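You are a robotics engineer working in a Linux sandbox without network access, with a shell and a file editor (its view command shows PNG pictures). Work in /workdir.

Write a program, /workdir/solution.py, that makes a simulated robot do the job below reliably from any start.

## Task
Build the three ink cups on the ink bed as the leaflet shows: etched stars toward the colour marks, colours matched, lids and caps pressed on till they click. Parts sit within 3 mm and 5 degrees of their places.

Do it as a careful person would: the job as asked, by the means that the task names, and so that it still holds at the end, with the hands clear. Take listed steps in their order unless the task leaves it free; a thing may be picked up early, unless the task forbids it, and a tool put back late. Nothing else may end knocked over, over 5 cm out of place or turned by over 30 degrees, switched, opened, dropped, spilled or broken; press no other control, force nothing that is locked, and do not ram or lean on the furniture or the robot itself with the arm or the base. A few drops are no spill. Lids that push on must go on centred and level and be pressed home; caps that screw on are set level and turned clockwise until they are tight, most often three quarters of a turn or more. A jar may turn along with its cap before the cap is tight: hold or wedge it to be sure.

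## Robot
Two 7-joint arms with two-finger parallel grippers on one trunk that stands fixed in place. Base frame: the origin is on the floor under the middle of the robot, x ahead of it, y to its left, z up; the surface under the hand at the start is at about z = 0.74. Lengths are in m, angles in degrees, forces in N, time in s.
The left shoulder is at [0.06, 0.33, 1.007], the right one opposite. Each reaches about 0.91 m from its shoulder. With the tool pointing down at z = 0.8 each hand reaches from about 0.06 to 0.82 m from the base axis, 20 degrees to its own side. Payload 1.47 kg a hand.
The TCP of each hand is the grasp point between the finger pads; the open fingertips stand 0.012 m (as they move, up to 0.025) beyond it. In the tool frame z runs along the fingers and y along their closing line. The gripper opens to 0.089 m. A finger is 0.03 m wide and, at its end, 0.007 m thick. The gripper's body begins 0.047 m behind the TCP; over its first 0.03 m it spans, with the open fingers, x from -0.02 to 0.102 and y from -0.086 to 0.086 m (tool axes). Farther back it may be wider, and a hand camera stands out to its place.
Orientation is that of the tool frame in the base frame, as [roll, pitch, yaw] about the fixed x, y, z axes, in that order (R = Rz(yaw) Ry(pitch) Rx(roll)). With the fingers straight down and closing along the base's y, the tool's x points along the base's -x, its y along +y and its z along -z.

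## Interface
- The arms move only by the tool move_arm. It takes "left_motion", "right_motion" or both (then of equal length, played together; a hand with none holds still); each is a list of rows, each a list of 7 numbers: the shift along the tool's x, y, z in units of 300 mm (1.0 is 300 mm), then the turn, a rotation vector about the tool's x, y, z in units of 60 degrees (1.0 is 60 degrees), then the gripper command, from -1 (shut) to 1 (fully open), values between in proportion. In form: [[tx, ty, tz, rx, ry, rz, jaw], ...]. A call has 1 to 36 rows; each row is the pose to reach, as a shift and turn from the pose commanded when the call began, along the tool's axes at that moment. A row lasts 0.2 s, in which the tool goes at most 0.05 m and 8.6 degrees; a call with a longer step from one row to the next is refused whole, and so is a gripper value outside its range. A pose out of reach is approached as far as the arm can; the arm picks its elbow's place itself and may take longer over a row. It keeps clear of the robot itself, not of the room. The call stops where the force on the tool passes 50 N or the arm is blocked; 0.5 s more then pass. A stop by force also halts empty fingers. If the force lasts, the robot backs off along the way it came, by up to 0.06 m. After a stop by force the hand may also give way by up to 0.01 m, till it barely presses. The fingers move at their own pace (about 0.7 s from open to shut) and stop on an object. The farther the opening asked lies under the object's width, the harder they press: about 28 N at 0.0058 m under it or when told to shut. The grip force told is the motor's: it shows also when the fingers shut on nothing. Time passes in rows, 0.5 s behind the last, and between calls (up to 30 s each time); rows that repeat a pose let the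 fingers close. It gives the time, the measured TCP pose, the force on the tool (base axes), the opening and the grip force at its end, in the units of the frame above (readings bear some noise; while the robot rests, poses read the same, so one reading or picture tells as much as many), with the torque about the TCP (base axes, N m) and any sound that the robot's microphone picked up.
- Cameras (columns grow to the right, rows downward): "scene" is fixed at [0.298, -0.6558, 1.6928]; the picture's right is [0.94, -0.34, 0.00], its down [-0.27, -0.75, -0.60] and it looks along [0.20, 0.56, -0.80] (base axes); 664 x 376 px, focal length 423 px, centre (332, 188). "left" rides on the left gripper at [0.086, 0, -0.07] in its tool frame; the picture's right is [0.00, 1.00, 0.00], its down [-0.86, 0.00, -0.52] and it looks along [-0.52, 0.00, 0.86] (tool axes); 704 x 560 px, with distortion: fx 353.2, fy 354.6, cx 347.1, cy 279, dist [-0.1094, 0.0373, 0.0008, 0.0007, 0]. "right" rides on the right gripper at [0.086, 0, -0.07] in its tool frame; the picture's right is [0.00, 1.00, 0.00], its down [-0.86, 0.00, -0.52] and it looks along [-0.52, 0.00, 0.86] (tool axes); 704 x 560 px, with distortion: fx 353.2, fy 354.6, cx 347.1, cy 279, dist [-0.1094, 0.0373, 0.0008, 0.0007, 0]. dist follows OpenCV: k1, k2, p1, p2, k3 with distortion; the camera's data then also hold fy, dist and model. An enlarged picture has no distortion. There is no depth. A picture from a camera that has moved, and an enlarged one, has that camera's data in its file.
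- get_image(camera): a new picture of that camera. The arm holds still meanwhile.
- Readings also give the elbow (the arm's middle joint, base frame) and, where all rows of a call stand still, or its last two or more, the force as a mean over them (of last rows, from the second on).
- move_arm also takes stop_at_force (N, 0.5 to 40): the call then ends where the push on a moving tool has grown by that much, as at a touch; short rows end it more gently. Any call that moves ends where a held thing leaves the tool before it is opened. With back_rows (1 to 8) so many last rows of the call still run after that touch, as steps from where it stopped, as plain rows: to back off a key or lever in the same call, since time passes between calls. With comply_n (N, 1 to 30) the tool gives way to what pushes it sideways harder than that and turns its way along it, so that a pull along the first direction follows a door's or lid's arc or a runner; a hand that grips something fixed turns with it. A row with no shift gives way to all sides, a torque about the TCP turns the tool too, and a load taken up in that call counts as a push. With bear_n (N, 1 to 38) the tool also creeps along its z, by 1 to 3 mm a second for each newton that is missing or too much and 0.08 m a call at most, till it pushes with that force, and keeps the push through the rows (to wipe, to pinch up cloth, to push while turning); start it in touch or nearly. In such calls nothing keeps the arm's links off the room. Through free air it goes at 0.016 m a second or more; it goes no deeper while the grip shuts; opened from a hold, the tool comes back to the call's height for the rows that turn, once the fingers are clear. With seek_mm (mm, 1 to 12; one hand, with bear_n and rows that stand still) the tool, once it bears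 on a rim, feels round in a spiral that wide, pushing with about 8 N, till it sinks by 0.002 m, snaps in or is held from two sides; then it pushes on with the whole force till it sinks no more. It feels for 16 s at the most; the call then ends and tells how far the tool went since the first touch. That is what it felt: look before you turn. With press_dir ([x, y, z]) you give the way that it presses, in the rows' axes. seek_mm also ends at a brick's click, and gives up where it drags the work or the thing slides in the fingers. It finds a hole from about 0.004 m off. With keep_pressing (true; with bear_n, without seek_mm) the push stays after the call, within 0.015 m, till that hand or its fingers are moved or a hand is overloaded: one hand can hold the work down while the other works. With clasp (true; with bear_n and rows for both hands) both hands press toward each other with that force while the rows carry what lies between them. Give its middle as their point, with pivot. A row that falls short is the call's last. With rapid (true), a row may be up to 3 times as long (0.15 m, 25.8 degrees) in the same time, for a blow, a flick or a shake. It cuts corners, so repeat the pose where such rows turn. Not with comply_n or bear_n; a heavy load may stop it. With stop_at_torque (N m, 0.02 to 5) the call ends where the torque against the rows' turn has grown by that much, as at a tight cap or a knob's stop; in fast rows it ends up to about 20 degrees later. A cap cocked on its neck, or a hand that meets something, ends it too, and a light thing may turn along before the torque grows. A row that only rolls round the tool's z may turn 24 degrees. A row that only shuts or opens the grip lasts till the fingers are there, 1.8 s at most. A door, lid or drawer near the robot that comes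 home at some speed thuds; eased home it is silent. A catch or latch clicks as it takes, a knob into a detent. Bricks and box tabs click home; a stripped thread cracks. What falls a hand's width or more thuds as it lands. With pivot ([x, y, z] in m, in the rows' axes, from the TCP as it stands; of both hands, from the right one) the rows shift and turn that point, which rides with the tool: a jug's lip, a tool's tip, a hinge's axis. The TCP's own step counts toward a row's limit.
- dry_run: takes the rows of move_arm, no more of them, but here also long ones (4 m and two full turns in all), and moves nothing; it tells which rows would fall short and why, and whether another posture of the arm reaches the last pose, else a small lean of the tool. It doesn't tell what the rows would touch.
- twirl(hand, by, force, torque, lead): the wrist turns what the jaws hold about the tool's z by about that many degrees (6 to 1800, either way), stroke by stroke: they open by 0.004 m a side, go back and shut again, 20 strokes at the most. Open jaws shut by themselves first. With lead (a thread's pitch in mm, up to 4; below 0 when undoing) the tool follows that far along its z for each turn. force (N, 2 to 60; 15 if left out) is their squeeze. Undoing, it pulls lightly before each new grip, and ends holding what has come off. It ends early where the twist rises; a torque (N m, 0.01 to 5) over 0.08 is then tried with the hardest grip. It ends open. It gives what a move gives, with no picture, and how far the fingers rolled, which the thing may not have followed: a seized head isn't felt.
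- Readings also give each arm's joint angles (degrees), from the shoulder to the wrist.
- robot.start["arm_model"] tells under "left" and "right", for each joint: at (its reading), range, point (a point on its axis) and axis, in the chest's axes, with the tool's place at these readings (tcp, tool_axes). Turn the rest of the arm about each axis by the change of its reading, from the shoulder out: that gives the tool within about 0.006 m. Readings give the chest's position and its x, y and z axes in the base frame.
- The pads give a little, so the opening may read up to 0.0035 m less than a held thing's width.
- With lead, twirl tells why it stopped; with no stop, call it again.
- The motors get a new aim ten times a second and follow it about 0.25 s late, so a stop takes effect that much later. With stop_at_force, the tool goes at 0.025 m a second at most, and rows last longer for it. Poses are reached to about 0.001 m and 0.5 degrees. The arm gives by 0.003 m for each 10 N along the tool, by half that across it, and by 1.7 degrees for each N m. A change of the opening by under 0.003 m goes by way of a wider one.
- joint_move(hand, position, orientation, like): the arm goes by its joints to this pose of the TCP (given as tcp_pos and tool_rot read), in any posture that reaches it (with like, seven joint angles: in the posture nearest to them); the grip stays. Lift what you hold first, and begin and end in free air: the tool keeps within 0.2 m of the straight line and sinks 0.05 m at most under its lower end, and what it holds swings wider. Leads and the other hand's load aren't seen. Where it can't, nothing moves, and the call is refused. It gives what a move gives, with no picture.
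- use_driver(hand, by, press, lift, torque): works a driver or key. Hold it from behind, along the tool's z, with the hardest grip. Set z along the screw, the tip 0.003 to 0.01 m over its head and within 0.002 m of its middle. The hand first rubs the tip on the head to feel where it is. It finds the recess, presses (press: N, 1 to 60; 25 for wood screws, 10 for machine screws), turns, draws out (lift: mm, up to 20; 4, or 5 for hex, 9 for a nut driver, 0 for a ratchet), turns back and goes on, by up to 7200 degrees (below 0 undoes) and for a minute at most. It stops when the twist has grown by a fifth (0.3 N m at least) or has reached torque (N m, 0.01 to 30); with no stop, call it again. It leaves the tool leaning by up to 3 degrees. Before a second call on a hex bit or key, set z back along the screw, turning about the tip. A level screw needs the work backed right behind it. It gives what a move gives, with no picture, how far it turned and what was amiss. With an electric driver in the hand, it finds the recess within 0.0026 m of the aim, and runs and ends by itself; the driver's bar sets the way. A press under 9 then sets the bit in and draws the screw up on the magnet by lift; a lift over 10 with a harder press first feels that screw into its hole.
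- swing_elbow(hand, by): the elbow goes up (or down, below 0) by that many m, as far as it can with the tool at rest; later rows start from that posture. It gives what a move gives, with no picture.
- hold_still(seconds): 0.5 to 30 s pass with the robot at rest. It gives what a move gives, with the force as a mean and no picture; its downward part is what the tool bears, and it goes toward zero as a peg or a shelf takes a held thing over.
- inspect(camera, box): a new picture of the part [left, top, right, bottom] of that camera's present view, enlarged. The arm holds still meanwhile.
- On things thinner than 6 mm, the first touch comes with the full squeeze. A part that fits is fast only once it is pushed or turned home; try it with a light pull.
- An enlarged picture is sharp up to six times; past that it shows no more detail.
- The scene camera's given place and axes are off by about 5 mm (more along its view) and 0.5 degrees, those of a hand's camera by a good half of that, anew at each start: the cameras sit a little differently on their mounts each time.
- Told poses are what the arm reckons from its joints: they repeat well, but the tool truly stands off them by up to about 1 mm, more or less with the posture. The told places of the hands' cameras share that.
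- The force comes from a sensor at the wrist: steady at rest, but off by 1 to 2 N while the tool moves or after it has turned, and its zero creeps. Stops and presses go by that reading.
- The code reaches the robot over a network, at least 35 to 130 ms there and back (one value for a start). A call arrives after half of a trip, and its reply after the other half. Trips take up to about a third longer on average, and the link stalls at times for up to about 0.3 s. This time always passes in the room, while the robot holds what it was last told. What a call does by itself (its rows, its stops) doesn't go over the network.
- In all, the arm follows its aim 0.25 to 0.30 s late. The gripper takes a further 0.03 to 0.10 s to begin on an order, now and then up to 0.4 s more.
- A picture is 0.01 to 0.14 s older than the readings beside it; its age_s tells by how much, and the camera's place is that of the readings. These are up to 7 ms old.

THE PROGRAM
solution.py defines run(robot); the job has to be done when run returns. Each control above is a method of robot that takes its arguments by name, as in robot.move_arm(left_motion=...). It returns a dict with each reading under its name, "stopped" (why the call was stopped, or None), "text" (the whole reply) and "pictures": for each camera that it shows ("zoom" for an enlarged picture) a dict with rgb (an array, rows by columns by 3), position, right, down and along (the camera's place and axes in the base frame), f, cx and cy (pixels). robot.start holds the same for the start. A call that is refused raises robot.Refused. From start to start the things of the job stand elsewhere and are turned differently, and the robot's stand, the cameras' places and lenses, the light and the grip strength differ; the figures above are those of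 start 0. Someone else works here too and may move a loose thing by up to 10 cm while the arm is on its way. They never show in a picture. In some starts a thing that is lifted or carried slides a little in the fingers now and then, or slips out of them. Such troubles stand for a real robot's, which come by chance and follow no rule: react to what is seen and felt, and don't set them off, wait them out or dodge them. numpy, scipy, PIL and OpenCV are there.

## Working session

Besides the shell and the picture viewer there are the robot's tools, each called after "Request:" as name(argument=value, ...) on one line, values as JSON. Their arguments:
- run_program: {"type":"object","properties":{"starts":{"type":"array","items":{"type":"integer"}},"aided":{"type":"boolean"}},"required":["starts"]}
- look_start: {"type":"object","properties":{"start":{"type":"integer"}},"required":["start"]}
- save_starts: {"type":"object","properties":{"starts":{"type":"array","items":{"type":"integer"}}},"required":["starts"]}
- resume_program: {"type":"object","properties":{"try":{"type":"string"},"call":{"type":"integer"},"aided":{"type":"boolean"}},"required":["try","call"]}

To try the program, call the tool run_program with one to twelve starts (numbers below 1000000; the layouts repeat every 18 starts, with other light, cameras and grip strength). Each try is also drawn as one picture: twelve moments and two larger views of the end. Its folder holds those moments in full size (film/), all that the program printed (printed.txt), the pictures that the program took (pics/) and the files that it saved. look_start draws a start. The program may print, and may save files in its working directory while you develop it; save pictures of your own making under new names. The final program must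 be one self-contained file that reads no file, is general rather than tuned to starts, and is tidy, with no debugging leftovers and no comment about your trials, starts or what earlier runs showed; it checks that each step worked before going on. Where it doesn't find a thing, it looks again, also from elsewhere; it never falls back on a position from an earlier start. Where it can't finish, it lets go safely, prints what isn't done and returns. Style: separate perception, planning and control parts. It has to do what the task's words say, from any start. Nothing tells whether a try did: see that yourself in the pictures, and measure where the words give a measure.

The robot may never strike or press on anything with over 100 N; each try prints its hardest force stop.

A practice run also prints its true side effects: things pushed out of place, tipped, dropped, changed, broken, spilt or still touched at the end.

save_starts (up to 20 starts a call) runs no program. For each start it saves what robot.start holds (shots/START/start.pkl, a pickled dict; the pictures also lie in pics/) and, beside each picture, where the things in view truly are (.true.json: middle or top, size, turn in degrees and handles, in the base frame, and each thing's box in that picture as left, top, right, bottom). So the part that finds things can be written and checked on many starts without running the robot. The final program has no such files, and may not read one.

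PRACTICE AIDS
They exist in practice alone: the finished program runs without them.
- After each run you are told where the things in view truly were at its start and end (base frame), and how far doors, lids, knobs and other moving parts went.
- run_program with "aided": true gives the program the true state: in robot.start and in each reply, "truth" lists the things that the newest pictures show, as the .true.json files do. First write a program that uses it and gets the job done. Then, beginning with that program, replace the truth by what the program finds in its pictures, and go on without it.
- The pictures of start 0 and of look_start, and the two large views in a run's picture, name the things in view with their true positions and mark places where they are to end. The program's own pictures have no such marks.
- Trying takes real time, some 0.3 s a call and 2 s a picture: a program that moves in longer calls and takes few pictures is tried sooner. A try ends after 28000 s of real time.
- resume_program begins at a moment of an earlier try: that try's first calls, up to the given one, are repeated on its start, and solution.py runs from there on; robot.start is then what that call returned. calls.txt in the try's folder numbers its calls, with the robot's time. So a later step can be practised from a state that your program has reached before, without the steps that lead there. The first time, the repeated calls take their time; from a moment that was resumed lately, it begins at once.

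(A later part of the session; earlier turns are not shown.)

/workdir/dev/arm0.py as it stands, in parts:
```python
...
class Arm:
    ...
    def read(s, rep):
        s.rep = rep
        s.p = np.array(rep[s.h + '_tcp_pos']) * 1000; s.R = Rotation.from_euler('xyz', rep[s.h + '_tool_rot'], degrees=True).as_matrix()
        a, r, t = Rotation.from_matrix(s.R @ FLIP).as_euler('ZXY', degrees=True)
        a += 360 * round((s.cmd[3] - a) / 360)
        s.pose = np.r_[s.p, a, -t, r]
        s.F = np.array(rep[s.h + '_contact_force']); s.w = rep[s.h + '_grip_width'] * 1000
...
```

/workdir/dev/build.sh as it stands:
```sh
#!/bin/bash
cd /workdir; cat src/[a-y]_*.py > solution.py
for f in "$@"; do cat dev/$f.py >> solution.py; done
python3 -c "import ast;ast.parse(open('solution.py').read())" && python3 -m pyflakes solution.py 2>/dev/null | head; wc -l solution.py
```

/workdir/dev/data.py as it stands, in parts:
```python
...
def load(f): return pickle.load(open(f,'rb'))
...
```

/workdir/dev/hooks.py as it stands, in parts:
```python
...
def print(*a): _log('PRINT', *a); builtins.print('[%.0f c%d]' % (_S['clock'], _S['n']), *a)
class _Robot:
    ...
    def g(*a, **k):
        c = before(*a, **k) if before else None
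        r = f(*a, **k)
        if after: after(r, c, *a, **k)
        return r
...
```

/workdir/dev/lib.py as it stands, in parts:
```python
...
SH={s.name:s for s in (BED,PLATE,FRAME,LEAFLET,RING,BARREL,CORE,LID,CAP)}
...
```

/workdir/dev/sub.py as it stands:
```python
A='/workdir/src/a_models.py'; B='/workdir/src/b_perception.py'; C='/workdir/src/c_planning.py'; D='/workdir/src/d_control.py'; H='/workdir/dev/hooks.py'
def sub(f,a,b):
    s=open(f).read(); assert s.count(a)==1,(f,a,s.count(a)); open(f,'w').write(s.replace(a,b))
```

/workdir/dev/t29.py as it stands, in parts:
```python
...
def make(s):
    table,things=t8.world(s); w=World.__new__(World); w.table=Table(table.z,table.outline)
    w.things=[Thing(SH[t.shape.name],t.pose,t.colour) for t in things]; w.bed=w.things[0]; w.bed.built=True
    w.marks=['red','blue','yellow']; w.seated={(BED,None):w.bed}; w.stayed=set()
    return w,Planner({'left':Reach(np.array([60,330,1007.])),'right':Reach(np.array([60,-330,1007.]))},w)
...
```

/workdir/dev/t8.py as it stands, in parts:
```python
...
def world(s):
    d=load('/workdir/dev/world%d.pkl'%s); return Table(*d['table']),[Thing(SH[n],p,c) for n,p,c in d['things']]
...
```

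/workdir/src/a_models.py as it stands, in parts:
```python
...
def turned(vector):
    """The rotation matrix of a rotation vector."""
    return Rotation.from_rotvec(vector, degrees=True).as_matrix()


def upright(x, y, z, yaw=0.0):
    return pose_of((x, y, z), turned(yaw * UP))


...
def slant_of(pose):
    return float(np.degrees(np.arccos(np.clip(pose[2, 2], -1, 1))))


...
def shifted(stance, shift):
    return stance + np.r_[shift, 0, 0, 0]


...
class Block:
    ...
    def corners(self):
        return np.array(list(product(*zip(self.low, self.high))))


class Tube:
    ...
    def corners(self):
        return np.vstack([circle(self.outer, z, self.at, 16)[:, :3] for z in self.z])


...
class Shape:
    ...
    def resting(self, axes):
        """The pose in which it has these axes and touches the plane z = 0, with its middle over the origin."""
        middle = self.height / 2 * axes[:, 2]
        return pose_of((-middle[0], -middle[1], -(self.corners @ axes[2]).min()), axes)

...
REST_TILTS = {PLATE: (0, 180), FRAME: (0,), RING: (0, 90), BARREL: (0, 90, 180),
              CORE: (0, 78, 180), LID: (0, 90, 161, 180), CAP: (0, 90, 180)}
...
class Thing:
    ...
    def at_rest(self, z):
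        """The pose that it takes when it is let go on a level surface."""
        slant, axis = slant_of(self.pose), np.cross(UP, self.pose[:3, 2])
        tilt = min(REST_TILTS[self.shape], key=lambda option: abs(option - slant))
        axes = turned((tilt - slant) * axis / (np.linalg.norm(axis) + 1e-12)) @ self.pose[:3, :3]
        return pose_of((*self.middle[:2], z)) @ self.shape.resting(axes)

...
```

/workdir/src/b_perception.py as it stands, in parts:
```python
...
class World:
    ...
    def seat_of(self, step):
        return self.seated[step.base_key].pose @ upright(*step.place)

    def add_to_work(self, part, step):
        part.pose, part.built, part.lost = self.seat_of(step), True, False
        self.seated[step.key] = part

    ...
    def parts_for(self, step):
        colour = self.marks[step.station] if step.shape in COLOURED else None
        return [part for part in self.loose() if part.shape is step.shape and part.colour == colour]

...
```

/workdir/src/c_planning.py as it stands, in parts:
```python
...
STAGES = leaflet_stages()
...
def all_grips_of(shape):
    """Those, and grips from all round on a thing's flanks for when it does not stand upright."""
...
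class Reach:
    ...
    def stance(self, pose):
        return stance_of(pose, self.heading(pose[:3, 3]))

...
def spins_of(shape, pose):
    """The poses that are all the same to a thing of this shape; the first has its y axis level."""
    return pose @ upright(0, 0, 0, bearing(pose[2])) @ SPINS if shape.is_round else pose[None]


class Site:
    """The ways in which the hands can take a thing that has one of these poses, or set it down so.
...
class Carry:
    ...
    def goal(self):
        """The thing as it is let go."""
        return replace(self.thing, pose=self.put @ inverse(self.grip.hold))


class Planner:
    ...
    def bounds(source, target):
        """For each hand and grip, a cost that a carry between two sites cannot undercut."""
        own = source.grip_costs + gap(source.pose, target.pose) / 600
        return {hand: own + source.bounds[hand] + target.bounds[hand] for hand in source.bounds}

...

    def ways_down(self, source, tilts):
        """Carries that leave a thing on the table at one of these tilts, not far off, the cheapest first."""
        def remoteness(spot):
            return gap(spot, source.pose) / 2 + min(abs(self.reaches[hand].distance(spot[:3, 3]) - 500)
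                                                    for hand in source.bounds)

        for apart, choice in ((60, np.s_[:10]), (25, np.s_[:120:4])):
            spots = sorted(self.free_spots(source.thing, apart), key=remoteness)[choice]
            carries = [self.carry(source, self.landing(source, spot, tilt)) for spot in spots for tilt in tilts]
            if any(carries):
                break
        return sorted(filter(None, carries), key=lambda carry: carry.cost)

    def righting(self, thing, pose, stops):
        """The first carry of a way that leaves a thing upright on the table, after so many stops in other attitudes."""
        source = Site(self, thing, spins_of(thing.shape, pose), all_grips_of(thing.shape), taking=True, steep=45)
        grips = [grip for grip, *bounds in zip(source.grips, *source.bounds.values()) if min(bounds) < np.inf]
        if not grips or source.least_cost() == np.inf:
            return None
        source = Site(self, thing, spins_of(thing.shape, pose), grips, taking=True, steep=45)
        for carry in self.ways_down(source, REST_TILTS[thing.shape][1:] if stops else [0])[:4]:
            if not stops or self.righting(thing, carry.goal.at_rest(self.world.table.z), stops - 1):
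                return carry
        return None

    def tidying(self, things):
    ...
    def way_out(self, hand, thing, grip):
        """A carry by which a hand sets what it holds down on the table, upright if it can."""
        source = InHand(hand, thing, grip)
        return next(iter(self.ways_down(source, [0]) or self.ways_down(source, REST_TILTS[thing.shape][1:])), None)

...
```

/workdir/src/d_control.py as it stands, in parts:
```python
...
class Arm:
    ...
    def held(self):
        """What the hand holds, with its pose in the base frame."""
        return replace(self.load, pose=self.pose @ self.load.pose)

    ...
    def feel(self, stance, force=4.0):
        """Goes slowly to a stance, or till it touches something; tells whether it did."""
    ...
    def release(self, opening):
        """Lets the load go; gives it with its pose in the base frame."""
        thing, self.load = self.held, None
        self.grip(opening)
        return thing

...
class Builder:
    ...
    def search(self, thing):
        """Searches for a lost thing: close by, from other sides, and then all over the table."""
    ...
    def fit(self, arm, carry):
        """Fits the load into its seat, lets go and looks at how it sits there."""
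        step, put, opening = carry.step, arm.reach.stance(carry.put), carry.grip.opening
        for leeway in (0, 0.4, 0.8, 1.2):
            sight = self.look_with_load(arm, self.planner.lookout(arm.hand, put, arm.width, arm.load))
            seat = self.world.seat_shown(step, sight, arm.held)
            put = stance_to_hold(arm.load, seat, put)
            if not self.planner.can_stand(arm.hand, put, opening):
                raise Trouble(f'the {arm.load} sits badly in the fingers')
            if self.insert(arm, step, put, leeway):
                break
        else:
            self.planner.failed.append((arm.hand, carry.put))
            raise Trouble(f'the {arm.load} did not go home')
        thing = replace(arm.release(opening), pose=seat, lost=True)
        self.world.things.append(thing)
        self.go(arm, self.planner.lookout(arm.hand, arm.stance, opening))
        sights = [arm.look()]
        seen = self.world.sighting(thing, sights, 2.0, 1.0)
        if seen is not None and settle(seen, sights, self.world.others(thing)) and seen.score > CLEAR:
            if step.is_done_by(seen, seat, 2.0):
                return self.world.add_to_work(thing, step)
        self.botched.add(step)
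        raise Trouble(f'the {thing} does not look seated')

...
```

```bash
cd /workdir; for s in 0 1 4; do echo == $s; grep -A14 'met something' runs/025_start$s/log.txt | grep -E 'FIND|take|seen'| cut -c1-260; done; for s in 1 3 4; do echo == $s; grep -E -B12 -A14 'not look seated' runs/025_start$s/log.txt | grep -E 'INSERTED|SITS|FIND|seen|PRINT|take|stop_at|bear' | sed -E 's/ +/ /g; s/q \[[^]]*\] //' | cut -c1-250; done
```

```text
== 0
 127.6  157s c64   FIND plate from [438.4 101.4 744. ] at [475.  148.7 744.1] slant 0 score 0.80 4s [([513, 462, 745], 0), ([483, 337, 745], 0), ([475, 148, 745], 0)]
 127.6  157s c64   take plate [475.  148.7 739.1] right cost 1.3 pick [475.  148.7 763.2 -43.1   0.    0. ] put [650.2 -87.5 779.2  -0.   -0.    0. ] the plate of the right cup slant 0 -> 0 w56
== 1
 184.6  212s c93   FIND plate from [449.7 149.4 743.7] at [465.2  90.4 744.4] slant 0 score 0.85 3s [([465, 91, 745], 0), ([832, 488, 745], 0), ([700, -88, 761], 0)]
 184.6  212s c93   take plate [465.2  90.4 739.4] left cost 1.5 pick [462.7  92.3 765.8 -36.8  10.    0. ] put [697.   -1.  781.8  -0.1  10.    0. ] the plate of the middle cup slant 0 -> 0 w56
 190.9  217s c95   seen plate [465.2  90.4 739.4] 0.84 0.2 [-0.5 -0.1]
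== 4
 142.3  174s c69   FIND plate from [387.  150.9 743.5] at [357.6 202.  744. ] slant 0 score 0.77 4s [([604, 379, 745], 0), ([369, 308, 745], 0), ([357, 202, 745], 0)]
 142.3  176s c69   take plate [604.6 379.4 739. ] left cost 5.6 pick [604.6 379.4 763.1   6.3   0.    0. ] put [520.  180.7 763.1  30.   -0.    0. ] REST slant 0 -> 0 w56
 151.7  184s c71   seen plate [604.6 379.4 739. ] 0.76 0.0 [0.3 0.4]
== 1
 518.4 629s c241 l 3 {'stop_at_force': 4.0} [717.4 -0.2 827.6 -27.1 10.4 0.1] dev [-0.1 0.2 0.2] w50.0 F [ 0.3 0.1 -0.4] e1121 dt1.1 err [ 0.2 -0.9 -0.4] tilt 1
 519.9 631s c242 l 5 {'stop_at_force': 4.0} [717.8 -0.1 823.6 -27.1 10.4 0. ] dev [0.3 0.5 8.7] w50.0 F [0.2 0.1 0.1] e1119 dt1.5 STOP err [ 0.5 -0.7 -0.4] tilt 0
 522.1 634s c243 l 8 {'bear_n': 5} [718.1 -0.2 823.5 -27.1 10.4 -0.1] dev [ 0.6 0.3 -0.1] w50.0 F [-1.2 0.9 3.8] e1119 dt2.2 err [ 0.4 0.2 -0.5] tilt 1
 529.2 653s c244 l 3 {'bear_n': 7, 'seek_mm': 3} [716.3 3.5 817.3 -27. 11.2 -0.5] dev [-1.8 3.7 -6.2] w50.0 F [-0.1 -0.4 0.6] e1126 dt7.1 STOP ['the left tool went since the first touch: [-0.0018, 0.0039, -0.0062]', 'stopped in row 3 (left hand): it 
 529.2 653s c244 INSERTED barrel True off [-1.2 3.9 -0.6 -0.1 1. -0.5] lean 10 (5.7, -0.5) dt 14.0
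 531.6 657s c247 seen blue barrel [720.7 -2.1 771.4] 0.77 -0.0 [-1.3 3. ]
 531.6 657s c247 SITS blue barrel False [-1.4 3. 0.1 -0. 0.2 -0. ] score 0.78 2.0
 531.6 657s c247 PRINT Trying again: the blue barrel does not look seated.
 541.9 677s c253 FIND blue barrel from [720.7 -2.1 792.9] at [719.6 1. 792.7] slant 0 score 0.81 7s [([833, 285, 761], 0), ([719, 2, 793], 0), ([720, -88, 793], 0)]
 541.9 677s c253 SITS blue barrel True [-0.5 2.2 -0.2 0.4 -0. -0.2] score 0.74 1.0
 541.9 677s c253 take red barrel [833.4 283. 739.4] left cost 2.7 pick [832.9 283. 787.8 -1.1 20. 0. ] put [719.8 87.1 819.8 -16.9 20. -0. ] the barrel of the left cup slant 0 -> 0 w50
 554.3 684s c255 seen red barrel [833.4 283. 739.4] 0.83 0.0 [0.2 0.2]
 600.2 729s c275 l 3 {'stop_at_force': 4.0} [717.4 87.2 827.9 -17. 10. -0.1] dev [-0.2 0. -0.1] w50.0 F [-0.1 0. -0.8] e1162 dt1.2 err [ 0.7 -0.6 -0.8] tilt 0
 601.4 731s c276 l 5 {'stop_at_force': 4.0} [717.6 87. 824.1 -17. 10. -0.2] dev [-0.2 -0.1 8.6] w50.0 F [ 0.3 -0.1 -0.2] e1161 dt1.2 STOP err [-0. -1.1 -0.6] tilt 0
 603.6 734s c277 l 8 {'bear_n': 5} [717.8 87. 824. -17. 10. -0.2] dev [ 0.1 -0.1 -0.1] w50.0 F [-1.5 1. 3.7] e1160 dt2.2 err [-0.1 -0.1 -0.7] tilt 0
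 608.4 743s c278 l 3 {'bear_n': 7, 'seek_mm': 3} [715.5 89.8 818.4 -17. 10.6 0. ] dev [-2.4 2.8 -5.6] w50.0 F [-0.1 -0.1 0.8] e1164 dt4.8 STOP ['the left tool went since the first touch: [-0.0028, 0.0031, -0.0057]', 'stopped in row 3 (left hand): it 
 608.4 743s c278 INSERTED barrel True off [-2.2 2.6 -0.1 -0.1 0.6 -0. ] lean 10 (5.6, -0.1) dt 11.5
 611.5 747s c281 seen red barrel [720.7 86.2 771.4] 0.77 0.0 [-2.1 2.1]
 611.5 747s c281 SITS red barrel False [-2.2 2.1 -0.3 0.1 0.2 0. ] score 0.77 2.0
 611.5 747s c281 PRINT Trying again: the red barrel does not look seated.
 621.9 764s c287 FIND red barrel from [720.7 86.2 792.9] at [718.6 88.3 792.9] slant 0 score 0.78 7s [([718, 89, 793], 0), ([719, 2, 793], 0), ([720, -88, 793], 0)]
 621.9 764s c287 SITS red barrel True [-1.7 1.4 -0. 0.2 -0.1 0. ] score 0.73 1.0
 621.9 765s c287 take core [560.9 -65.9 739.4] left cost 3.5 pick [558. -63.6 809. -37.8 10. -0. ] put [716.7 88. 843. -16.9 10. -0. ] the core of the left cup slant 0 -> 0 w12
 632.9 772s c289 seen core [560.9 -65.9 739.4] 0.70 0.0 [-0.5 0.2]
 707.2 864s c326 r 15 {'stop_at_force': 4.0} [716.4 -90.2 851.5 23.2 10.2 -0.2] dev [ 0.1 0.3 -0. ] w12.0 F [-0.1 -0.1 -1.4] e1177 dt3.6 err [-0.9 0.7 0.3] tilt 1
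 708.8 866s c327 r 5 {'stop_at_force': 4.0} [716.3 -89.9 843.8 23.2 10.3 -0.2] dev [0.2 0.9 4.3] w12.0 F [ 0.3 0.9 -0.5] e1176 dt1.6 STOP err [-0.8 1. 0.6] tilt 1
 708.8 866s c327 INSERTED core True off [ 0. 0.6 1.3 0.1 -0.1 -0.2] lean 10 (1.3, 1.3) dt 7.0
 711.1 869s c330 seen core [719.8 -88.8 773.4] 0.77 0.0 [ 0.7 -1. ]
 711.1 869s c330 SITS core False [ 1.9 -0.6 3.4 0.2 0.1 0. ] score 0.81 2.0
 711.1 869s c330 PRINT Trying again: the core does not look seated.
 721.2 886s c336 FIND core from [719.8 -88.8 800.4] at [720.6 -89.9 801.4] slant 1 score 0.80 5s [([721, -89, 801], 0), ([719, 89, 801], 0), ([720, 2, 801], 0)]
 721.2 886s c336 SITS core True [ 0.4 -0.5 1. 0.5 0.4 0. ] score 0.68 1.0
 721.2 887s c336 take red lid [ 524.6 -265.8 739.4] right cost 3.5 pick [ 524.5 -265.8 767.6 8.2 20. 0. ] put [720.2 86.9 836.6 33.1 20. 0. ] the lid of the left cup slant 0 -> 0 w57
 730.2 895s c338 seen red lid [ 524.6 -265.8 739.4] 0.80 -0.0 [ 0.1 -0. ]
== 3
 402.9 531s c206 l 3 {'stop_at_force': 4.0} [667.1 187.3 827.9 -8.6 10.1 0. ] dev [-0.2 0.6 0.3] w49.6 F [ 0.3 -0.2 -0.9] e1229 dt1.2 err [ 0.2 -1.1 -0.5] tilt 0
 404.3 533s c207 l 5 {'stop_at_force': 4.0} [668.2 186.8 823.5 -8.5 10.2 0. ] dev [0.8 0.6 8.4] w49.6 F [ 0.4 0. -0.1] e1227 dt1.4 STOP err [ 0.3 -0.6 -0.9] tilt 0
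 406.5 537s c208 l 8 {'bear_n': 5} [668.3 186.8 823.4 -8.6 10.3 -0.2] dev [ 1. 0.3 -0.1] w49.6 F [-1.6 0.7 4.5] e1227 dt2.2 err [ 0.5 -0.6 -1. ] tilt 0
 410.9 549s c209 l 3 {'bear_n': 7, 'seek_mm': 3} [667.1 190.4 817.2 -8.4 10.2 0.1] dev [-1.2 3.6 -6.2] w49.6 F [ 0.1 -0.3 0.7] e1226 dt4.4 STOP ['the left tool went since the first touch: [-0.0012, 0.0038, -0.006]', 'stopped in row 3 (left hand): it 
 410.9 549s c209 INSERTED barrel True off [-0.2 3.7 -0.9 0.2 0.3 0.1] lean 10 (5.4, -0.9) dt 11.3
 413.3 553s c212 seen red barrel [670.1 186.3 771.2] 0.81 0.0 [-0.7 3. ]
 413.3 553s c212 SITS red barrel False [-0.7 2.9 -0.1 -0.1 -0. 0. ] score 0.81 2.0
 413.3 553s c212 PRINT Trying again: the red barrel does not look seated.
 423.3 572s c218 FIND red barrel from [670.1 186.3 792.7] at [669.7 189.4 792.8] slant 0 score 0.78 6s [([670, 191, 793], 0), ([669, 100, 793], 0), ([670, 12, 793], 0)]
 423.3 572s c218 SITS red barrel True [ 0.1 2.5 0.1 0.5 -0.2 -0. ] score 0.76 1.0
 423.3 573s c218 take core [ 632.1 -127.7 739.2] left cost 3.6 pick [ 629.1 -125.4 808.9 -36.5 10. 0. ] put [665.9 187.7 842.9 -8.6 10. -0. ] the core of the left cup slant 0 -> 0 w12
 433.7 583s c220 seen core [ 632.1 -127.7 739.2] 0.68 -0.0 [-0.5 0.4]
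== 4
 576.4 719s c274 r 15 {'stop_at_force': 4.0} [ 672.1 -100. 848.9 21.5 0.1 0.1] dev [ 0.5 -0.2 0.1] w11.6 F [ 0.1 -0.2 -1. ] e1184 dt3.6 err [ 1. -1.3 3.1] tilt 2
 578.0 722s c275 r 5 {'stop_at_force': 4.0} [672. -99.5 843.5 21.5 0.2 0.1] dev [0.9 0.2 6.7] w11.6 F [0.7 0. 0.2] e1183 dt1.6 STOP err [ 1.2 -0.8 2.7] tilt 0
 580.2 726s c276 r 8 {'bear_n': 5} [672.2 -99.4 843.5 21.5 0.2 0.1] dev [ 0.8 0.4 -0. ] w11.6 F [-1.9 -1. 4.6] e1183 dt2.2 err [ 1.4 -0.8 2.7] tilt 0
 597.0 766s c277 r 3 {'bear_n': 7, 'seek_mm': 3} [670. -98.8 841.3 21. 0.2 -0.1] dev [-2.2 0.6 -2.2] w11.6 F [ 0.7 -2.6 5.9] e1184 dt16.8 ['the right tool went since the first touch: [-0.0024, 0.0007, -0.0023]'] err [ 1.4 -0.3 0.5] tilt 0
 599.2 770s c278 r 8 {'bear_n': 5} [670.1 -98.4 841.3 21.9 0.2 -0.3] dev [0.1 0.4 0. ] w11.6 F [ 1.6 -2.1 3.7] e1184 dt2.2 err [ 1.3 -1. 0.5] tilt 0
 599.2 770s c278 INSERTED core True off [-1.5 1.4 1.5 0.3 0.1 -0.3] lean 0 (3.7, 1.5) dt 28.3
 602.6 776s c281 seen core [671.9 -99.7 773. ] 0.90 0.0 [-3.2 2.1]
 602.6 776s c281 SITS core False [-2.5 1.8 1.1 -0.6 -0. 0. ] score 0.89 2.0
 602.6 776s c281 PRINT Trying again: the core does not look seated.
 612.8 791s c287 FIND core from [671.9 -99.7 800. ] at [669.3 -97.7 801.3] slant 0 score 0.87 5s [([671, -11, 801], 0), ([669, -98, 801], 0), ([429, -557, 767], 0)]
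 612.8 791s c287 SITS core True [-1.3 1.6 1.3 0. -0.1 -0. ] score 0.67 1.0
 612.8 791s c287 take core [ 430. -556.7 739. ] right cost 3.3 pick [ 430. -556.7 806.4 -33.8 -0. 0. ] put [ 670.7 -187.3 840.4 11.6 -0. 0. ] the core of the right cup slant 0 -> 0 w12
 622.5 800s c289 seen core [ 430. -556.7 739. ] 0.76 0.0 [-0.3 0.6]
```

```bash
cd /workdir; cat dev/st.py; python3 dev/st.py 025; cat > dev/fin.py <<'EOF'
import sys,glob,pickle,numpy as np
for d in sorted(sum((glob.glob('/workdir/runs/%s*'%a) for a in sys.argv[1:]),[])):
    last={}; bed=None
    for f in sorted(glob.glob(d+'/p[0-9]*.pkl')):
        for x in pickle.load(open(f,'rb'))['truth'] or []:
            c=1000*np.array(x['centre'])
            if x['name']=='ink bed': bed=c
            if bed is not None and c[2]>757 and abs(c[0]-bed[0])<50 and abs(c[1]-bed[1])<100: last[x['name'],int(round((c[1]-bed[1])/88))]=c
    if bed is None: continue
    bx=round((bed[0])/50)*50; by=round(bed[1]/100)*100; out=[]
    for n,x0 in (('cup frame',22.5),('doctor ring',20),('cup barrel',20),('magnet core',20),('cup lid',20),('filler cap',20)):
        out.append(n.split()[1]+' '+' '.join('(%.1f,%.1f)'%(last[n,k][0]-bx-x0,last[n,k][1]-by-88*k) for k in (1,0,-1) if (n,k) in last))
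    print(d.split('/')[-1],bed[:2],' | '.join(out))
EOF
python3 dev/fin.py 025
```

```text
import re,sys,glob,collections,numpy as np
R=collections.defaultdict(list)
for r in [r for p in sys.argv[1:] for r in sorted(glob.glob('/workdir/runs/%s*'%p))]:
    L=open(r+'/log.txt').read().split('\n'); cur=None
    for l in L:
        if '  insert [' in l: put=np.array(re.search(r'\[([^]]*)\]',l).group(1).split(),float); cur=[]
        elif 'INSERTED' in l and cur is not None:
            m=re.search(r'INSERTED (\w+) (\w+)',l); R[m.group(1)].append((r.split('start')[1],m.group(2)[0],cur)); cur=None
        elif cur is not None and ('stop_at' in l or 'bear_n' in l):
            p=np.array(re.search(r'\} \[([^]]*)\]',l).group(1).split(),float)-put
            k='s' if 'seek' in l else 'b' if 'bear_n' in l else 'f'
            if k=='f': cur=[]
            cur.append('%s%.1f'%(k,p[2])+('(%.1f)'%np.hypot(*p[:2]) if k!='f' else '')+('*' if 'snap' in l else ''))
for k,v in R.items():
    print(k,len(v),' | '.join((s+':F ' if ok=='F' else '')+' '.join(c) for s,ok,c in v))
plate 18 f4.1 b4.0(0.1) s-0.1(2.4) | f3.5 b3.5(0.3) s-0.7(0.9) | f-0.1 | f4.1 b3.8(0.3) s0.2(1.0) | f3.7 b3.6(0.6) s-0.2(0.6) | f4.1 b3.9(0.8) s0.5(0.7) | f3.9 b3.8(0.4) s-0.8(2.1) | f4.1 b3.9(0.7) s-0.6(1.4) | f3.8 b3.6(0.4) s-0.8(1.6) | f3.8 b3.7(0.3) s-0.3(0.4) | f4.0 b4.2(0.3) s-0.1(1.2) | f-0.5 | f4.3 b4.3(1.0) s0.1(2.7) | f3.8 b3.4(0.8) s-0.5(1.3) | f3.8 b0.4(0.8) | f0.4 | f4.0 b3.7(0.4) s-0.3(0.4) | f3.3 b-0.3(0.3)
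frame 6 f13.7 b13.6(0.6) s-0.1(2.0) | f0.5 | f1.6 b0.7(0.7) | f0.2 | f-0.2 | f15.2 b6.7(1.5) s0.4(3.7) b0.5(3.7)
ring 18 f-0.6 | f-0.3 | f-0.3 | f3.3 b3.1(1.1) s-0.5(2.1) | f0.2 | f-0.1 | f3.5 b3.3(0.9) s0.3(3.0) | f3.4 b3.3(0.8) s-1.1(2.9) | f2.2 b2.1(0.4) s-2.3(1.1) | f-0.2 | f3.6 b3.5(0.7) s-0.4(0.9) | f-0.6 | f4.0 b3.6(1.0) s0.1(1.6) | f2.1 b2.0(0.5) s-0.2(1.1) | f-0.2 | f3.6 b3.3(0.8) s-0.3(2.5) | f-0.3 | f-0.2
barrel 18 f-0.1 | f0.3 | f5.5 b5.7(1.6) s-0.5(1.3) | f7.3 b7.2(0.6) s1.1(3.2) | f5.7 b5.6(0.7) s-0.6(4.1) | f5.6 b5.5(0.2) s-0.1(3.4) | f6.7 b6.7(0.4) s-0.9(4.4) | f5.2 b5.2(1.2) s-0.8(2.3) | f6.2 b6.2(0.6) s0.5(2.9) | f5.5 b5.2(0.7) s-0.7(1.2) | f7.2 b7.1(0.9) s-1.1(2.8) | f5.4 b5.3(1.0) s-0.9(3.6) | f-0.1 | f6.4 b5.6(0.7) s0.7(2.5) | f7.2 b7.1(0.6) s-0.4(0.8) | f6.3 b6.1(0.7) s-1.2(2.5) | f5.5 b5.3(0.5) s-0.1(1.6) | f5.5 b5.5(0.4) s-0.2(0.5)
core 19 f1.3 b1.1(0.8) | f-0.1 | f6.7 b6.5(0.1) s0.4(3.3) | f-0.1 | f6.1 b5.8(0.6) s-0.9(1.7) | f1.3 | f5.8 b5.4(0.9) s-0.5(1.8) | f6.1 b5.7(0.6) s-0.5(2.9) | f6.3 b6.1(0.5) s0.3(2.8) | f-0.4 | f6.8 b6.1(0.5) s-0.4(1.7) | f0.1 | f5.1 b5.1(0.4) s-1.2(2.2) | 4:F f10.3 | f3.7 b3.7(0.7) s1.5(1.9) b1.5(2.1) | f1.2 | f5.4 b5.2(0.8) s-0.6(2.0) | f-0.7 | f7.0 b6.1(1.0) s1.2(0.5)
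lid 18 f6.2 b6.2(0.9) s0.6(2.8)* | f6.4 b6.3(0.5) s0.4(2.8)* | f6.5 b6.5(0.6) s1.0(0.8)* | f6.7 b6.5(0.8) s0.7(2.6)* | f6.8 b6.7(0.7) s0.7(3.9)* | f6.8 b6.6(1.0) s0.3(2.5)* | f6.3 b6.2(0.2) s0.6(0.9)* | f5.9 b5.9(0.8) s-0.7(2.7)* | f6.3 b6.3(0.5) s0.6(1.0)* | f6.2 b6.1(0.6) s0.1(3.5)* | f9.1 b9.0(0.5) s3.1(3.3)* b3.1(3.4) | f5.9 b5.4(1.5) s-0.4(2.3)* | f6.5 b6.4(0.8) s0.4(2.5)* | f6.2 b6.1(0.8) s-0.1(1.5)* | f6.4 b6.3(1.0) s-0.4(3.9)* | f6.2 b6.1(0.9) s0.3(3.6)* | f5.9 b5.8(0.7) s0.2(3.0)* | f6.4 b6.1(0.7) s0.1(2.9)*
cap 19 f0.1* | f6.5 b6.3(0.8) s0.0(1.8)* | 0:F f6.4 b6.3(0.8) s5.7(0.4) s5.8(1.4) | f5.9 b5.7(1.1) s-0.1(3.9)* | f6.4 b6.3(1.2) s1.9(2.6) s-0.2(4.4)* | f7.3 b7.1(0.3) s1.1(2.1)* | f7.1 b7.0(0.8) s1.0(1.3) s0.6(2.4)* | f6.4 b2.3(0.1) s0.5(1.3)* | f6.6 b6.1(0.9) s0.2(0.3)* | f6.6 b6.4(1.1) s-0.1(0.6)* | f0.4* | f6.4 b6.1(0.4) s-0.3(1.1)* | f6.4 b6.2(1.0) s-0.1(1.1)* | f6.6 b6.3(0.7) s0.1(2.9)* | f7.0 b6.9(0.8) s0.4(2.2)* | f6.5 b6.4(1.0) s0.3(2.9)* | f6.2 b2.2(0.8) s-0.5(1.0)* | f6.3 b0.2(1.3)* | f4.7 b-0.4(1.3)*
```

```bash
cd /workdir; cat > dev/fin.py <<'EOF'
import sys,glob,pickle,re,numpy as np
for d in sorted(sum((glob.glob('/workdir/runs/%s*'%a) for a in sys.argv[1:]),[])):
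    last={}; m=re.search(r' bed \[([^]]*)\]',open(d+'/log.txt').read()); bed=np.array(m.group(1).split(),float)
    bx=round((bed[0])/50)*50; by=round(bed[1]/100)*100; out=[]
    for f in sorted(glob.glob(d+'/p[0-9]*.pkl')):
        for x in pickle.load(open(f,'rb'))['truth'] or []:
            c=1000*np.array(x['centre'])
            if c[2]>757 and abs(c[0]-bx)<50 and abs(c[1]-by)<100: last[x['name'],int(round((c[1]-by)/88))]=c
    for n,x0 in (('etched plate',0),('cup frame',22.5),('doctor ring',20),('cup barrel',20),('magnet core',20),('cup lid',20),('filler cap',20)):
        out.append(n.split()[1][:3]+' '+' '.join('(%.1f,%.1f)'%(last[n,k][0]-bx-x0,last[n,k][1]-by-88*k) for k in (1,0,-1) if (n,k) in last))
    print(d.split('/')[-1][4:],bed[:3],' | '.join(out))
EOF
python3 dev/fin.py 025; python3 - <<'EOF'
import pickle,glob
f=sorted(glob.glob('/workdir/runs/025_start1/p[0-9]*.pkl'))[-1]
for x in pickle.load(open(f,'rb'))['truth'][:6]: print(x)
EOF
```

```text
start0 [6.502e+02 5.000e-01 7.551e+02] pla (0.0,0.0) (0.0,0.0) (0.0,0.0) | fra (-0.5,0.0) | rin (-1.0,0.0) (-1.0,1.0) (-2.0,0.0) | bar (-1.0,1.0) (-2.0,1.0) (-2.0,0.0) | cor (-1.0,1.0) (-1.0,1.0) (-2.0,0.0) | lid (-1.0,1.0) (-2.0,1.0) (-2.0,0.0) | cap 
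start1 [700.1  -1.  755.4] pla (0.0,1.0) (0.0,0.0) (0.0,0.0) | fra (0.5,-1.0) | rin (-1.0,-1.0) (1.0,-1.0) (0.0,0.0) | bar (-1.0,-1.0) (1.0,-2.0) (1.0,0.0) | cor (-1.0,-1.0) (1.0,-2.0) (1.0,1.0) | lid (-1.0,-1.0) (1.0,-2.0) (1.0,0.0) | cap 
start2 [ 650.1 -100.5  755.9] pla (0.0,0.0) (0.0,0.0) (0.0,1.0) | fra (0.5,0.0) | rin (0.0,-1.0) (0.0,0.0) (-1.0,-1.0) | bar (0.0,-1.0) (-1.0,-1.0) (-1.0,-2.0) | cor (0.0,-1.0) (-1.0,-1.0) (-1.0,-2.0) | lid (0.0,-1.0) (-1.0,-1.0) (-1.0,-2.0) | cap 
start3 [649.6  99.1 755.2] pla (0.0,0.0) (0.0,1.0) (0.0,0.0) | fra (-0.5,0.0) | rin (-1.0,-1.0) (-1.0,-1.0) (-1.0,-1.0) | bar (-1.0,-2.0) (-2.0,-1.0) (-1.0,-1.0) | cor (-1.0,-2.0) (-2.0,-1.0) (-1.0,-2.0) | lid (-1.0,-2.0) (-2.0,-1.0) (-1.0,-1.0) | cap 
start4 [650.7 -99.3 755. ] pla (0.0,1.0) (0.0,0.0) (0.0,0.0) | fra (0.5,1.0) | rin (-1.0,1.0) (-1.0,1.0) (-1.0,0.0) | bar (-2.0,1.0) (-2.0,2.0) (-2.0,0.0) | cor (-1.0,2.0) (-1.0,2.0) (-1.0,0.0) | lid (-2.0,1.0) (-2.0,2.0) (-2.0,0.0) | cap (-2.0,2.0)
start5 [ 649.1 -100.   755. ] pla (0.0,0.0) (0.0,0.0) (0.0,0.0) | fra (-0.5,0.0) | rin (-1.0,-1.0) (-1.0,-1.0) (0.0,0.0) | bar (-2.0,-1.0) (-2.0,-1.0) (-1.0,1.0) | cor (-1.0,-1.0) (-2.0,-1.0) (-1.0,1.0) | lid (-2.0,-1.0) (-2.0,-1.0) (-1.0,1.0) | cap 
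{'name': 'etched plate', 'centre': [0.7, 0.0, 0.761], 'size': [0.056, 0.1, 0.01], 'yaw': -90.0, 'tilt': 0, 'foot_top_z': [0.756, 0.766]}
{'name': 'etched plate', 'centre': [0.7, 0.089, 0.761], 'size': [0.056, 0.1, 0.01], 'yaw': -90.0, 'tilt': 0, 'foot_top_z': [0.756, 0.766]}
{'name': 'etched plate', 'centre': [0.7, -0.088, 0.761], 'size': [0.056, 0.1, 0.01], 'yaw': -90.0, 'tilt': 0, 'foot_top_z': [0.756, 0.766]}
{'name': 'cup frame', 'centre': [0.723, -0.001, 0.777], 'size': [0.308, 0.072, 0.02], 'yaw': -90.0, 'tilt': 0, 'foot_top_z': [0.767, 0.787]}
{'name': 'doctor ring', 'centre': [0.719, 0.087, 0.772], 'size': [0.05, 0.05, 0.013], 'yaw': -50.0, 'tilt': 0, 'foot_top_z': [0.766, 0.779]}
{'name': 'doctor ring', 'centre': [0.72, -0.088, 0.772], 'size': [0.05, 0.05, 0.013], 'yaw': -38.0, 'tilt': 0, 'foot_top_z': [0.766, 0.779]}
```

```bash
cd /workdir/dev; cat > /tmp/e.py <<'EOF'
from sub import *
sub(D, '''        thing = replace(arm.release(opening), pose=seat, lost=True)
''', '''        if step.shape.is_round:         # feeling round has pushed the cup aside within its play
            seat = self.world.seat_of(step)
            arm.feel(shifted(arm.stance, (seat - arm.held.pose)[:3, 3] * [1, 1, 0]))
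        thing = replace(arm.release(opening), pose=seat, lost=True)
''')
EOF
PYTHONPATH=. python3 /tmp/e.py; ./build.sh hooks; cat > t31.py <<'EOF'
from t29 import *
name,tilt=sys.argv[1],int(sys.argv[2])
w,pl=make(0); shape=SH[name]
for stage in STAGES:
    if stage[0].shape is shape: break
    for st in stage: w.add_to_work(w.parts_for(st)[0],st)
t=[t for t in w.things if t.shape is shape][0]
t.pose=upright(480,250,w.table.z,30)@shape.resting(turned((0,tilt,0)))
t0=time.time()
source=Site(pl,t,spins_of(shape,t.pose),all_grips_of(shape),taking=True,steep=45)
grips=[g for g,*b in zip(source.grips,*source.bounds.values()) if min(b)<np.inf]
print(len(source.grips),len(grips),time.time()-t0)
def desc(g): 
    p=g.hold; return 'w%.0f ang%.0f z%.0f'%(g.width,np.degrees(np.arctan2(p[0,2],-p[2,2])),p[2,3])
import collections
print(collections.Counter((round(g.width),round(np.degrees(np.arctan2(g.hold[0,2],-g.hold[2,2])))) for g in grips))
source=Site(pl,t,spins_of(shape,t.pose),grips,taking=True,steep=45)
for tl in REST_TILTS[shape]:
    cs=pl.ways_down(source,[tl]); print('tilt',tl,len(cs),time.time()-t0)
    for c in cs[:3]:
        r=pl.reaches[c.hand]; print('  ',c.hand,'%.1f'%c.cost,desc(c.grip),r.stance(c.pick),r.stance(c.put),slant_of(c.goal.pose),slant_of(c.goal.at_rest(w.table.z)),c.goal.corners[:,2].min()-w.table.z)
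EOF
OMP_NUM_THREADS=1 python3 t31.py barrel 180 & OMP_NUM_THREADS=1 python3 t31.py core 180 > /tmp/o2; wait; cat /tmp/o2
```

```text
2278 solution.py
950 197 0.6553864479064941
Counter({(50, -180): 21, (50, -170): 20, (50, 170): 20, (50, -160): 18, (50, 160): 18, (50, -150): 16, (50, 150): 16, (50, -140): 15, (50, -130): 15, (50, -120): 15, (50, 140): 14, (50, -110): 8, (50, 130): 1})
tilt 0 0 1.91705322265625
tilt 90 10 2.176485538482666
   left 4.4 w50 ang-130 z15 [475. 264. 769. -70.  50.   0.] [485. 316. 780. -33. -40.   0.] 89.99999999999999 90.0 0.0
   left 4.5 w50 ang-130 z15 [475. 264. 769. -70.  50.   0.] [405.  75. 780. -40. -40.   0.] 89.99999999999999 90.0 0.0
   left 4.5 w50 ang-130 z15 [475. 264. 769. -70.  50.   0.] [405.  35. 780. -43. -40.   0.] 89.99999999999999 90.0 0.0
tilt 180 10 2.2995405197143555
   left 2.0 w50 ang-180 z15 [491. 248. 769. -10.   0.   0.] [489. 273. 769. -35.  -0.   0.] 180.0 180.0 -1.1368683772161603e-13
   left 2.1 w50 ang-180 z15 [491. 248. 769. -10.   0.   0.] [489. 314. 769. -33.  -0.   0.] 180.0 180.0 -1.1368683772161603e-13
   left 2.1 w50 ang-180 z15 [491. 248. 769. -10.   0.   0.] [529. 313. 769. -35.  -0.   0.] 180.0 180.0 -1.1368683772161603e-13
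765 339 1.9980640411376953
Counter({(26, -170): 27, (26, -160): 27, (26, 160): 27, (26, 170): 27, (26, -150): 26, (26, 150): 26, (26, -140): 25, (26, 140): 25, (26, -180): 24, (26, -130): 24, (26, -120): 23, (26, -110): 22, (26, 130): 20, (26, -100): 15, (26, 120): 1})
tilt 0 0 4.607757329940796
tilt 78 10 4.733626127243042
   left 6.8 w26 ang140 z1 [496. 247. 794. -10. -40.   0.] [538. 259. 769. -41.  62.   0.] 78.0 78.0 0.0
   left 6.9 w26 ang140 z1 [496. 247. 794. -10. -40.   0.] [538. 298. 769. -39.  62.   0.] 78.0 78.0 0.0
   left 6.9 w26 ang140 z1 [496. 247. 794. -10. -40.   0.] [537. 337. 769. -38.  62.   0.] 78.0 78.0 0.0
tilt 180 10 4.877908945083618
   left 4.0 w26 ang-180 z-9 [491. 248. 804. -10.   0.   0.] [489. 233. 804. -36.  -0.   0.] 180.0 180.0 0.0
   left 4.0 w26 ang-180 z-9 [491. 248. 804. -10.   0.   0.] [529. 233. 804. -39.  -0.   0.] 179.99999914622634 179.99999914622634 0.0
   left 4.0 w26 ang-180 z-9 [491. 248. 804. -10.   0.   0.] [489. 193. 804. -38.  -0.   0.] 180.0 180.0 0.0
```

```bash
cd /workdir/dev; cat > /tmp/e.py <<'EOF'
from sub import *
sub(C, '''        for carry in self.ways_down(source, REST_TILTS[thing.shape][1:] if stops else [0])[:4]:
            if not stops or self.righting(thing, carry.goal.at_rest(self.world.table.z), stops - 1):
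                return carry
        return None
''', '''        tilts = [tilt for tilt in REST_TILTS[thing.shape][1:] if tilt < slant_of(pose) + 45] if stops else [0]
        for carry in (carry for tilt in tilts for carry in self.ways_down(source, tilt)[:2]):
            if not stops or self.righting(thing, carry.goal.at_rest(self.world.table.z), stops - 1):
                return carry
        return None
''')
sub(C, '''    def ways_down(self, source, tilts):
        """Carries that leave a thing on the table at one of these tilts, not far off, the cheapest first."""''', '''    def ways_down(self, source, tilt):
        """Carries that leave a thing on the table at this tilt, not far off, the cheapest first."""''')
sub(C, '''for spot in spots for tilt in tilts]''', '''for spot in spots]''')
sub(C, '''        return next(iter(self.ways_down(source, [0]) or self.ways_down(source, REST_TILTS[thing.shape][1:])), None)''',
'''        return next((carry for tilt in REST_TILTS[thing.shape] for carry in self.ways_down(source, tilt)), None)''')
EOF
PYTHONPATH=. python3 /tmp/e.py; ./build.sh hooks; OMP_NUM_THREADS=1 timeout 560 python3 t30.py 3 barrel:180 core:180 lid:90 lid:161 cap:90 cap:180
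```

```text
2279 solution.py
barrel 180 at [407. 219.] near 104: baL50>-40/21:31 s180>90 drop0 c4 [3s] baL-30>60/43:20 s90>0 drop0 c6 [1s]
barrel 180 at [605. 315.] near 132: baL50>-40/19:31 s180>90 drop0 c4 [3s] baL50>-40/14:23 s90>0 drop0 c4 [1s]
barrel 180 at [ 505. -241.] near 44: baR50>-40/18:31 s180>90 drop0 c4 [2s] baR-30>60/28:20 s90>0 drop0 c7 [1s]
core 180 at [734.  68.] near 0: coR-30>64/33:20 s180>86 drop0 c9 [11s] coL-36>42/26:46 s78>0 drop0 c6 [1s]
core 180 at [777. -98.] near 41: coR-40>62/37:36[r2s] s180>78 drop0 c8 [5s] coR-18>60/14:43 s78>0 drop-0 c6 [1s]
core 180 at [464.  61.] near 88: coL-40>62/16:13 s180>78 drop0 c7 [3s] coL-18>60/14:43 s78>0 drop-0 c6 [1s]
lid 90 at [471. -48.] near 80: liR40>-34/16:19 s90>16 drop0 c5 [2s]
lid 90 at [796. 126.] near 66: liL40>-34/26:45 s90>16 drop2 c6 [1s]
lid 90 at [ 539. -140.] near 2: liR-30>44/27:22 s90>16 drop0 c7 [6s]
lid 161 at [501. 178.] near 46: liL-31>40/13:21 s161>90 drop0 c4 [3s] liL-30>44/14:19 s90>16 drop0 c5 [1s]
lid 161 at [771. 269.] near 95: liL41>-30/26:21 s161>90 drop0 c4 [3s] liL40>-34/13:20 s90>16 drop0 c5 [1s]
lid 161 at [ 796. -272.] near 29: liR-20>60/30:16 s161>90 drop0 c6 [3s] liR-30>44/14:19 s90>16 drop0 c5 [1s]
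cap 90 at [480. -22.] near 85: caL-20>58/16:16 s90>12 drop3 c8 [1s]
cap 90 at [742. 187.] near 113: caL60>-18/17:18 s90>12 drop3 c8 [1s]
cap 90 at [506. 258.] near 110: caL60>-18/22:18 s90>12 drop3 c8 [0s]
cap 180 at [627. 248.] near 59: caL60>-22/16:18 s180>98 drop4 c8 [1s] caL60>-18/16:18 s90>12 drop3 c7 [0s]
cap 180 at [ 799. -103.] near 68: caR50>-32/24:30 s180>98 drop8 c10 [1s] caL60>-18NOROUTE s90>12 drop3 c8 [0s]
cap 180 at [ 456. -186.] near 53: caR60>-22/21:18 s180>98 drop4 c8 [1s] caR60>-18/13:18 s90>12 drop3 c9 [0s]
```

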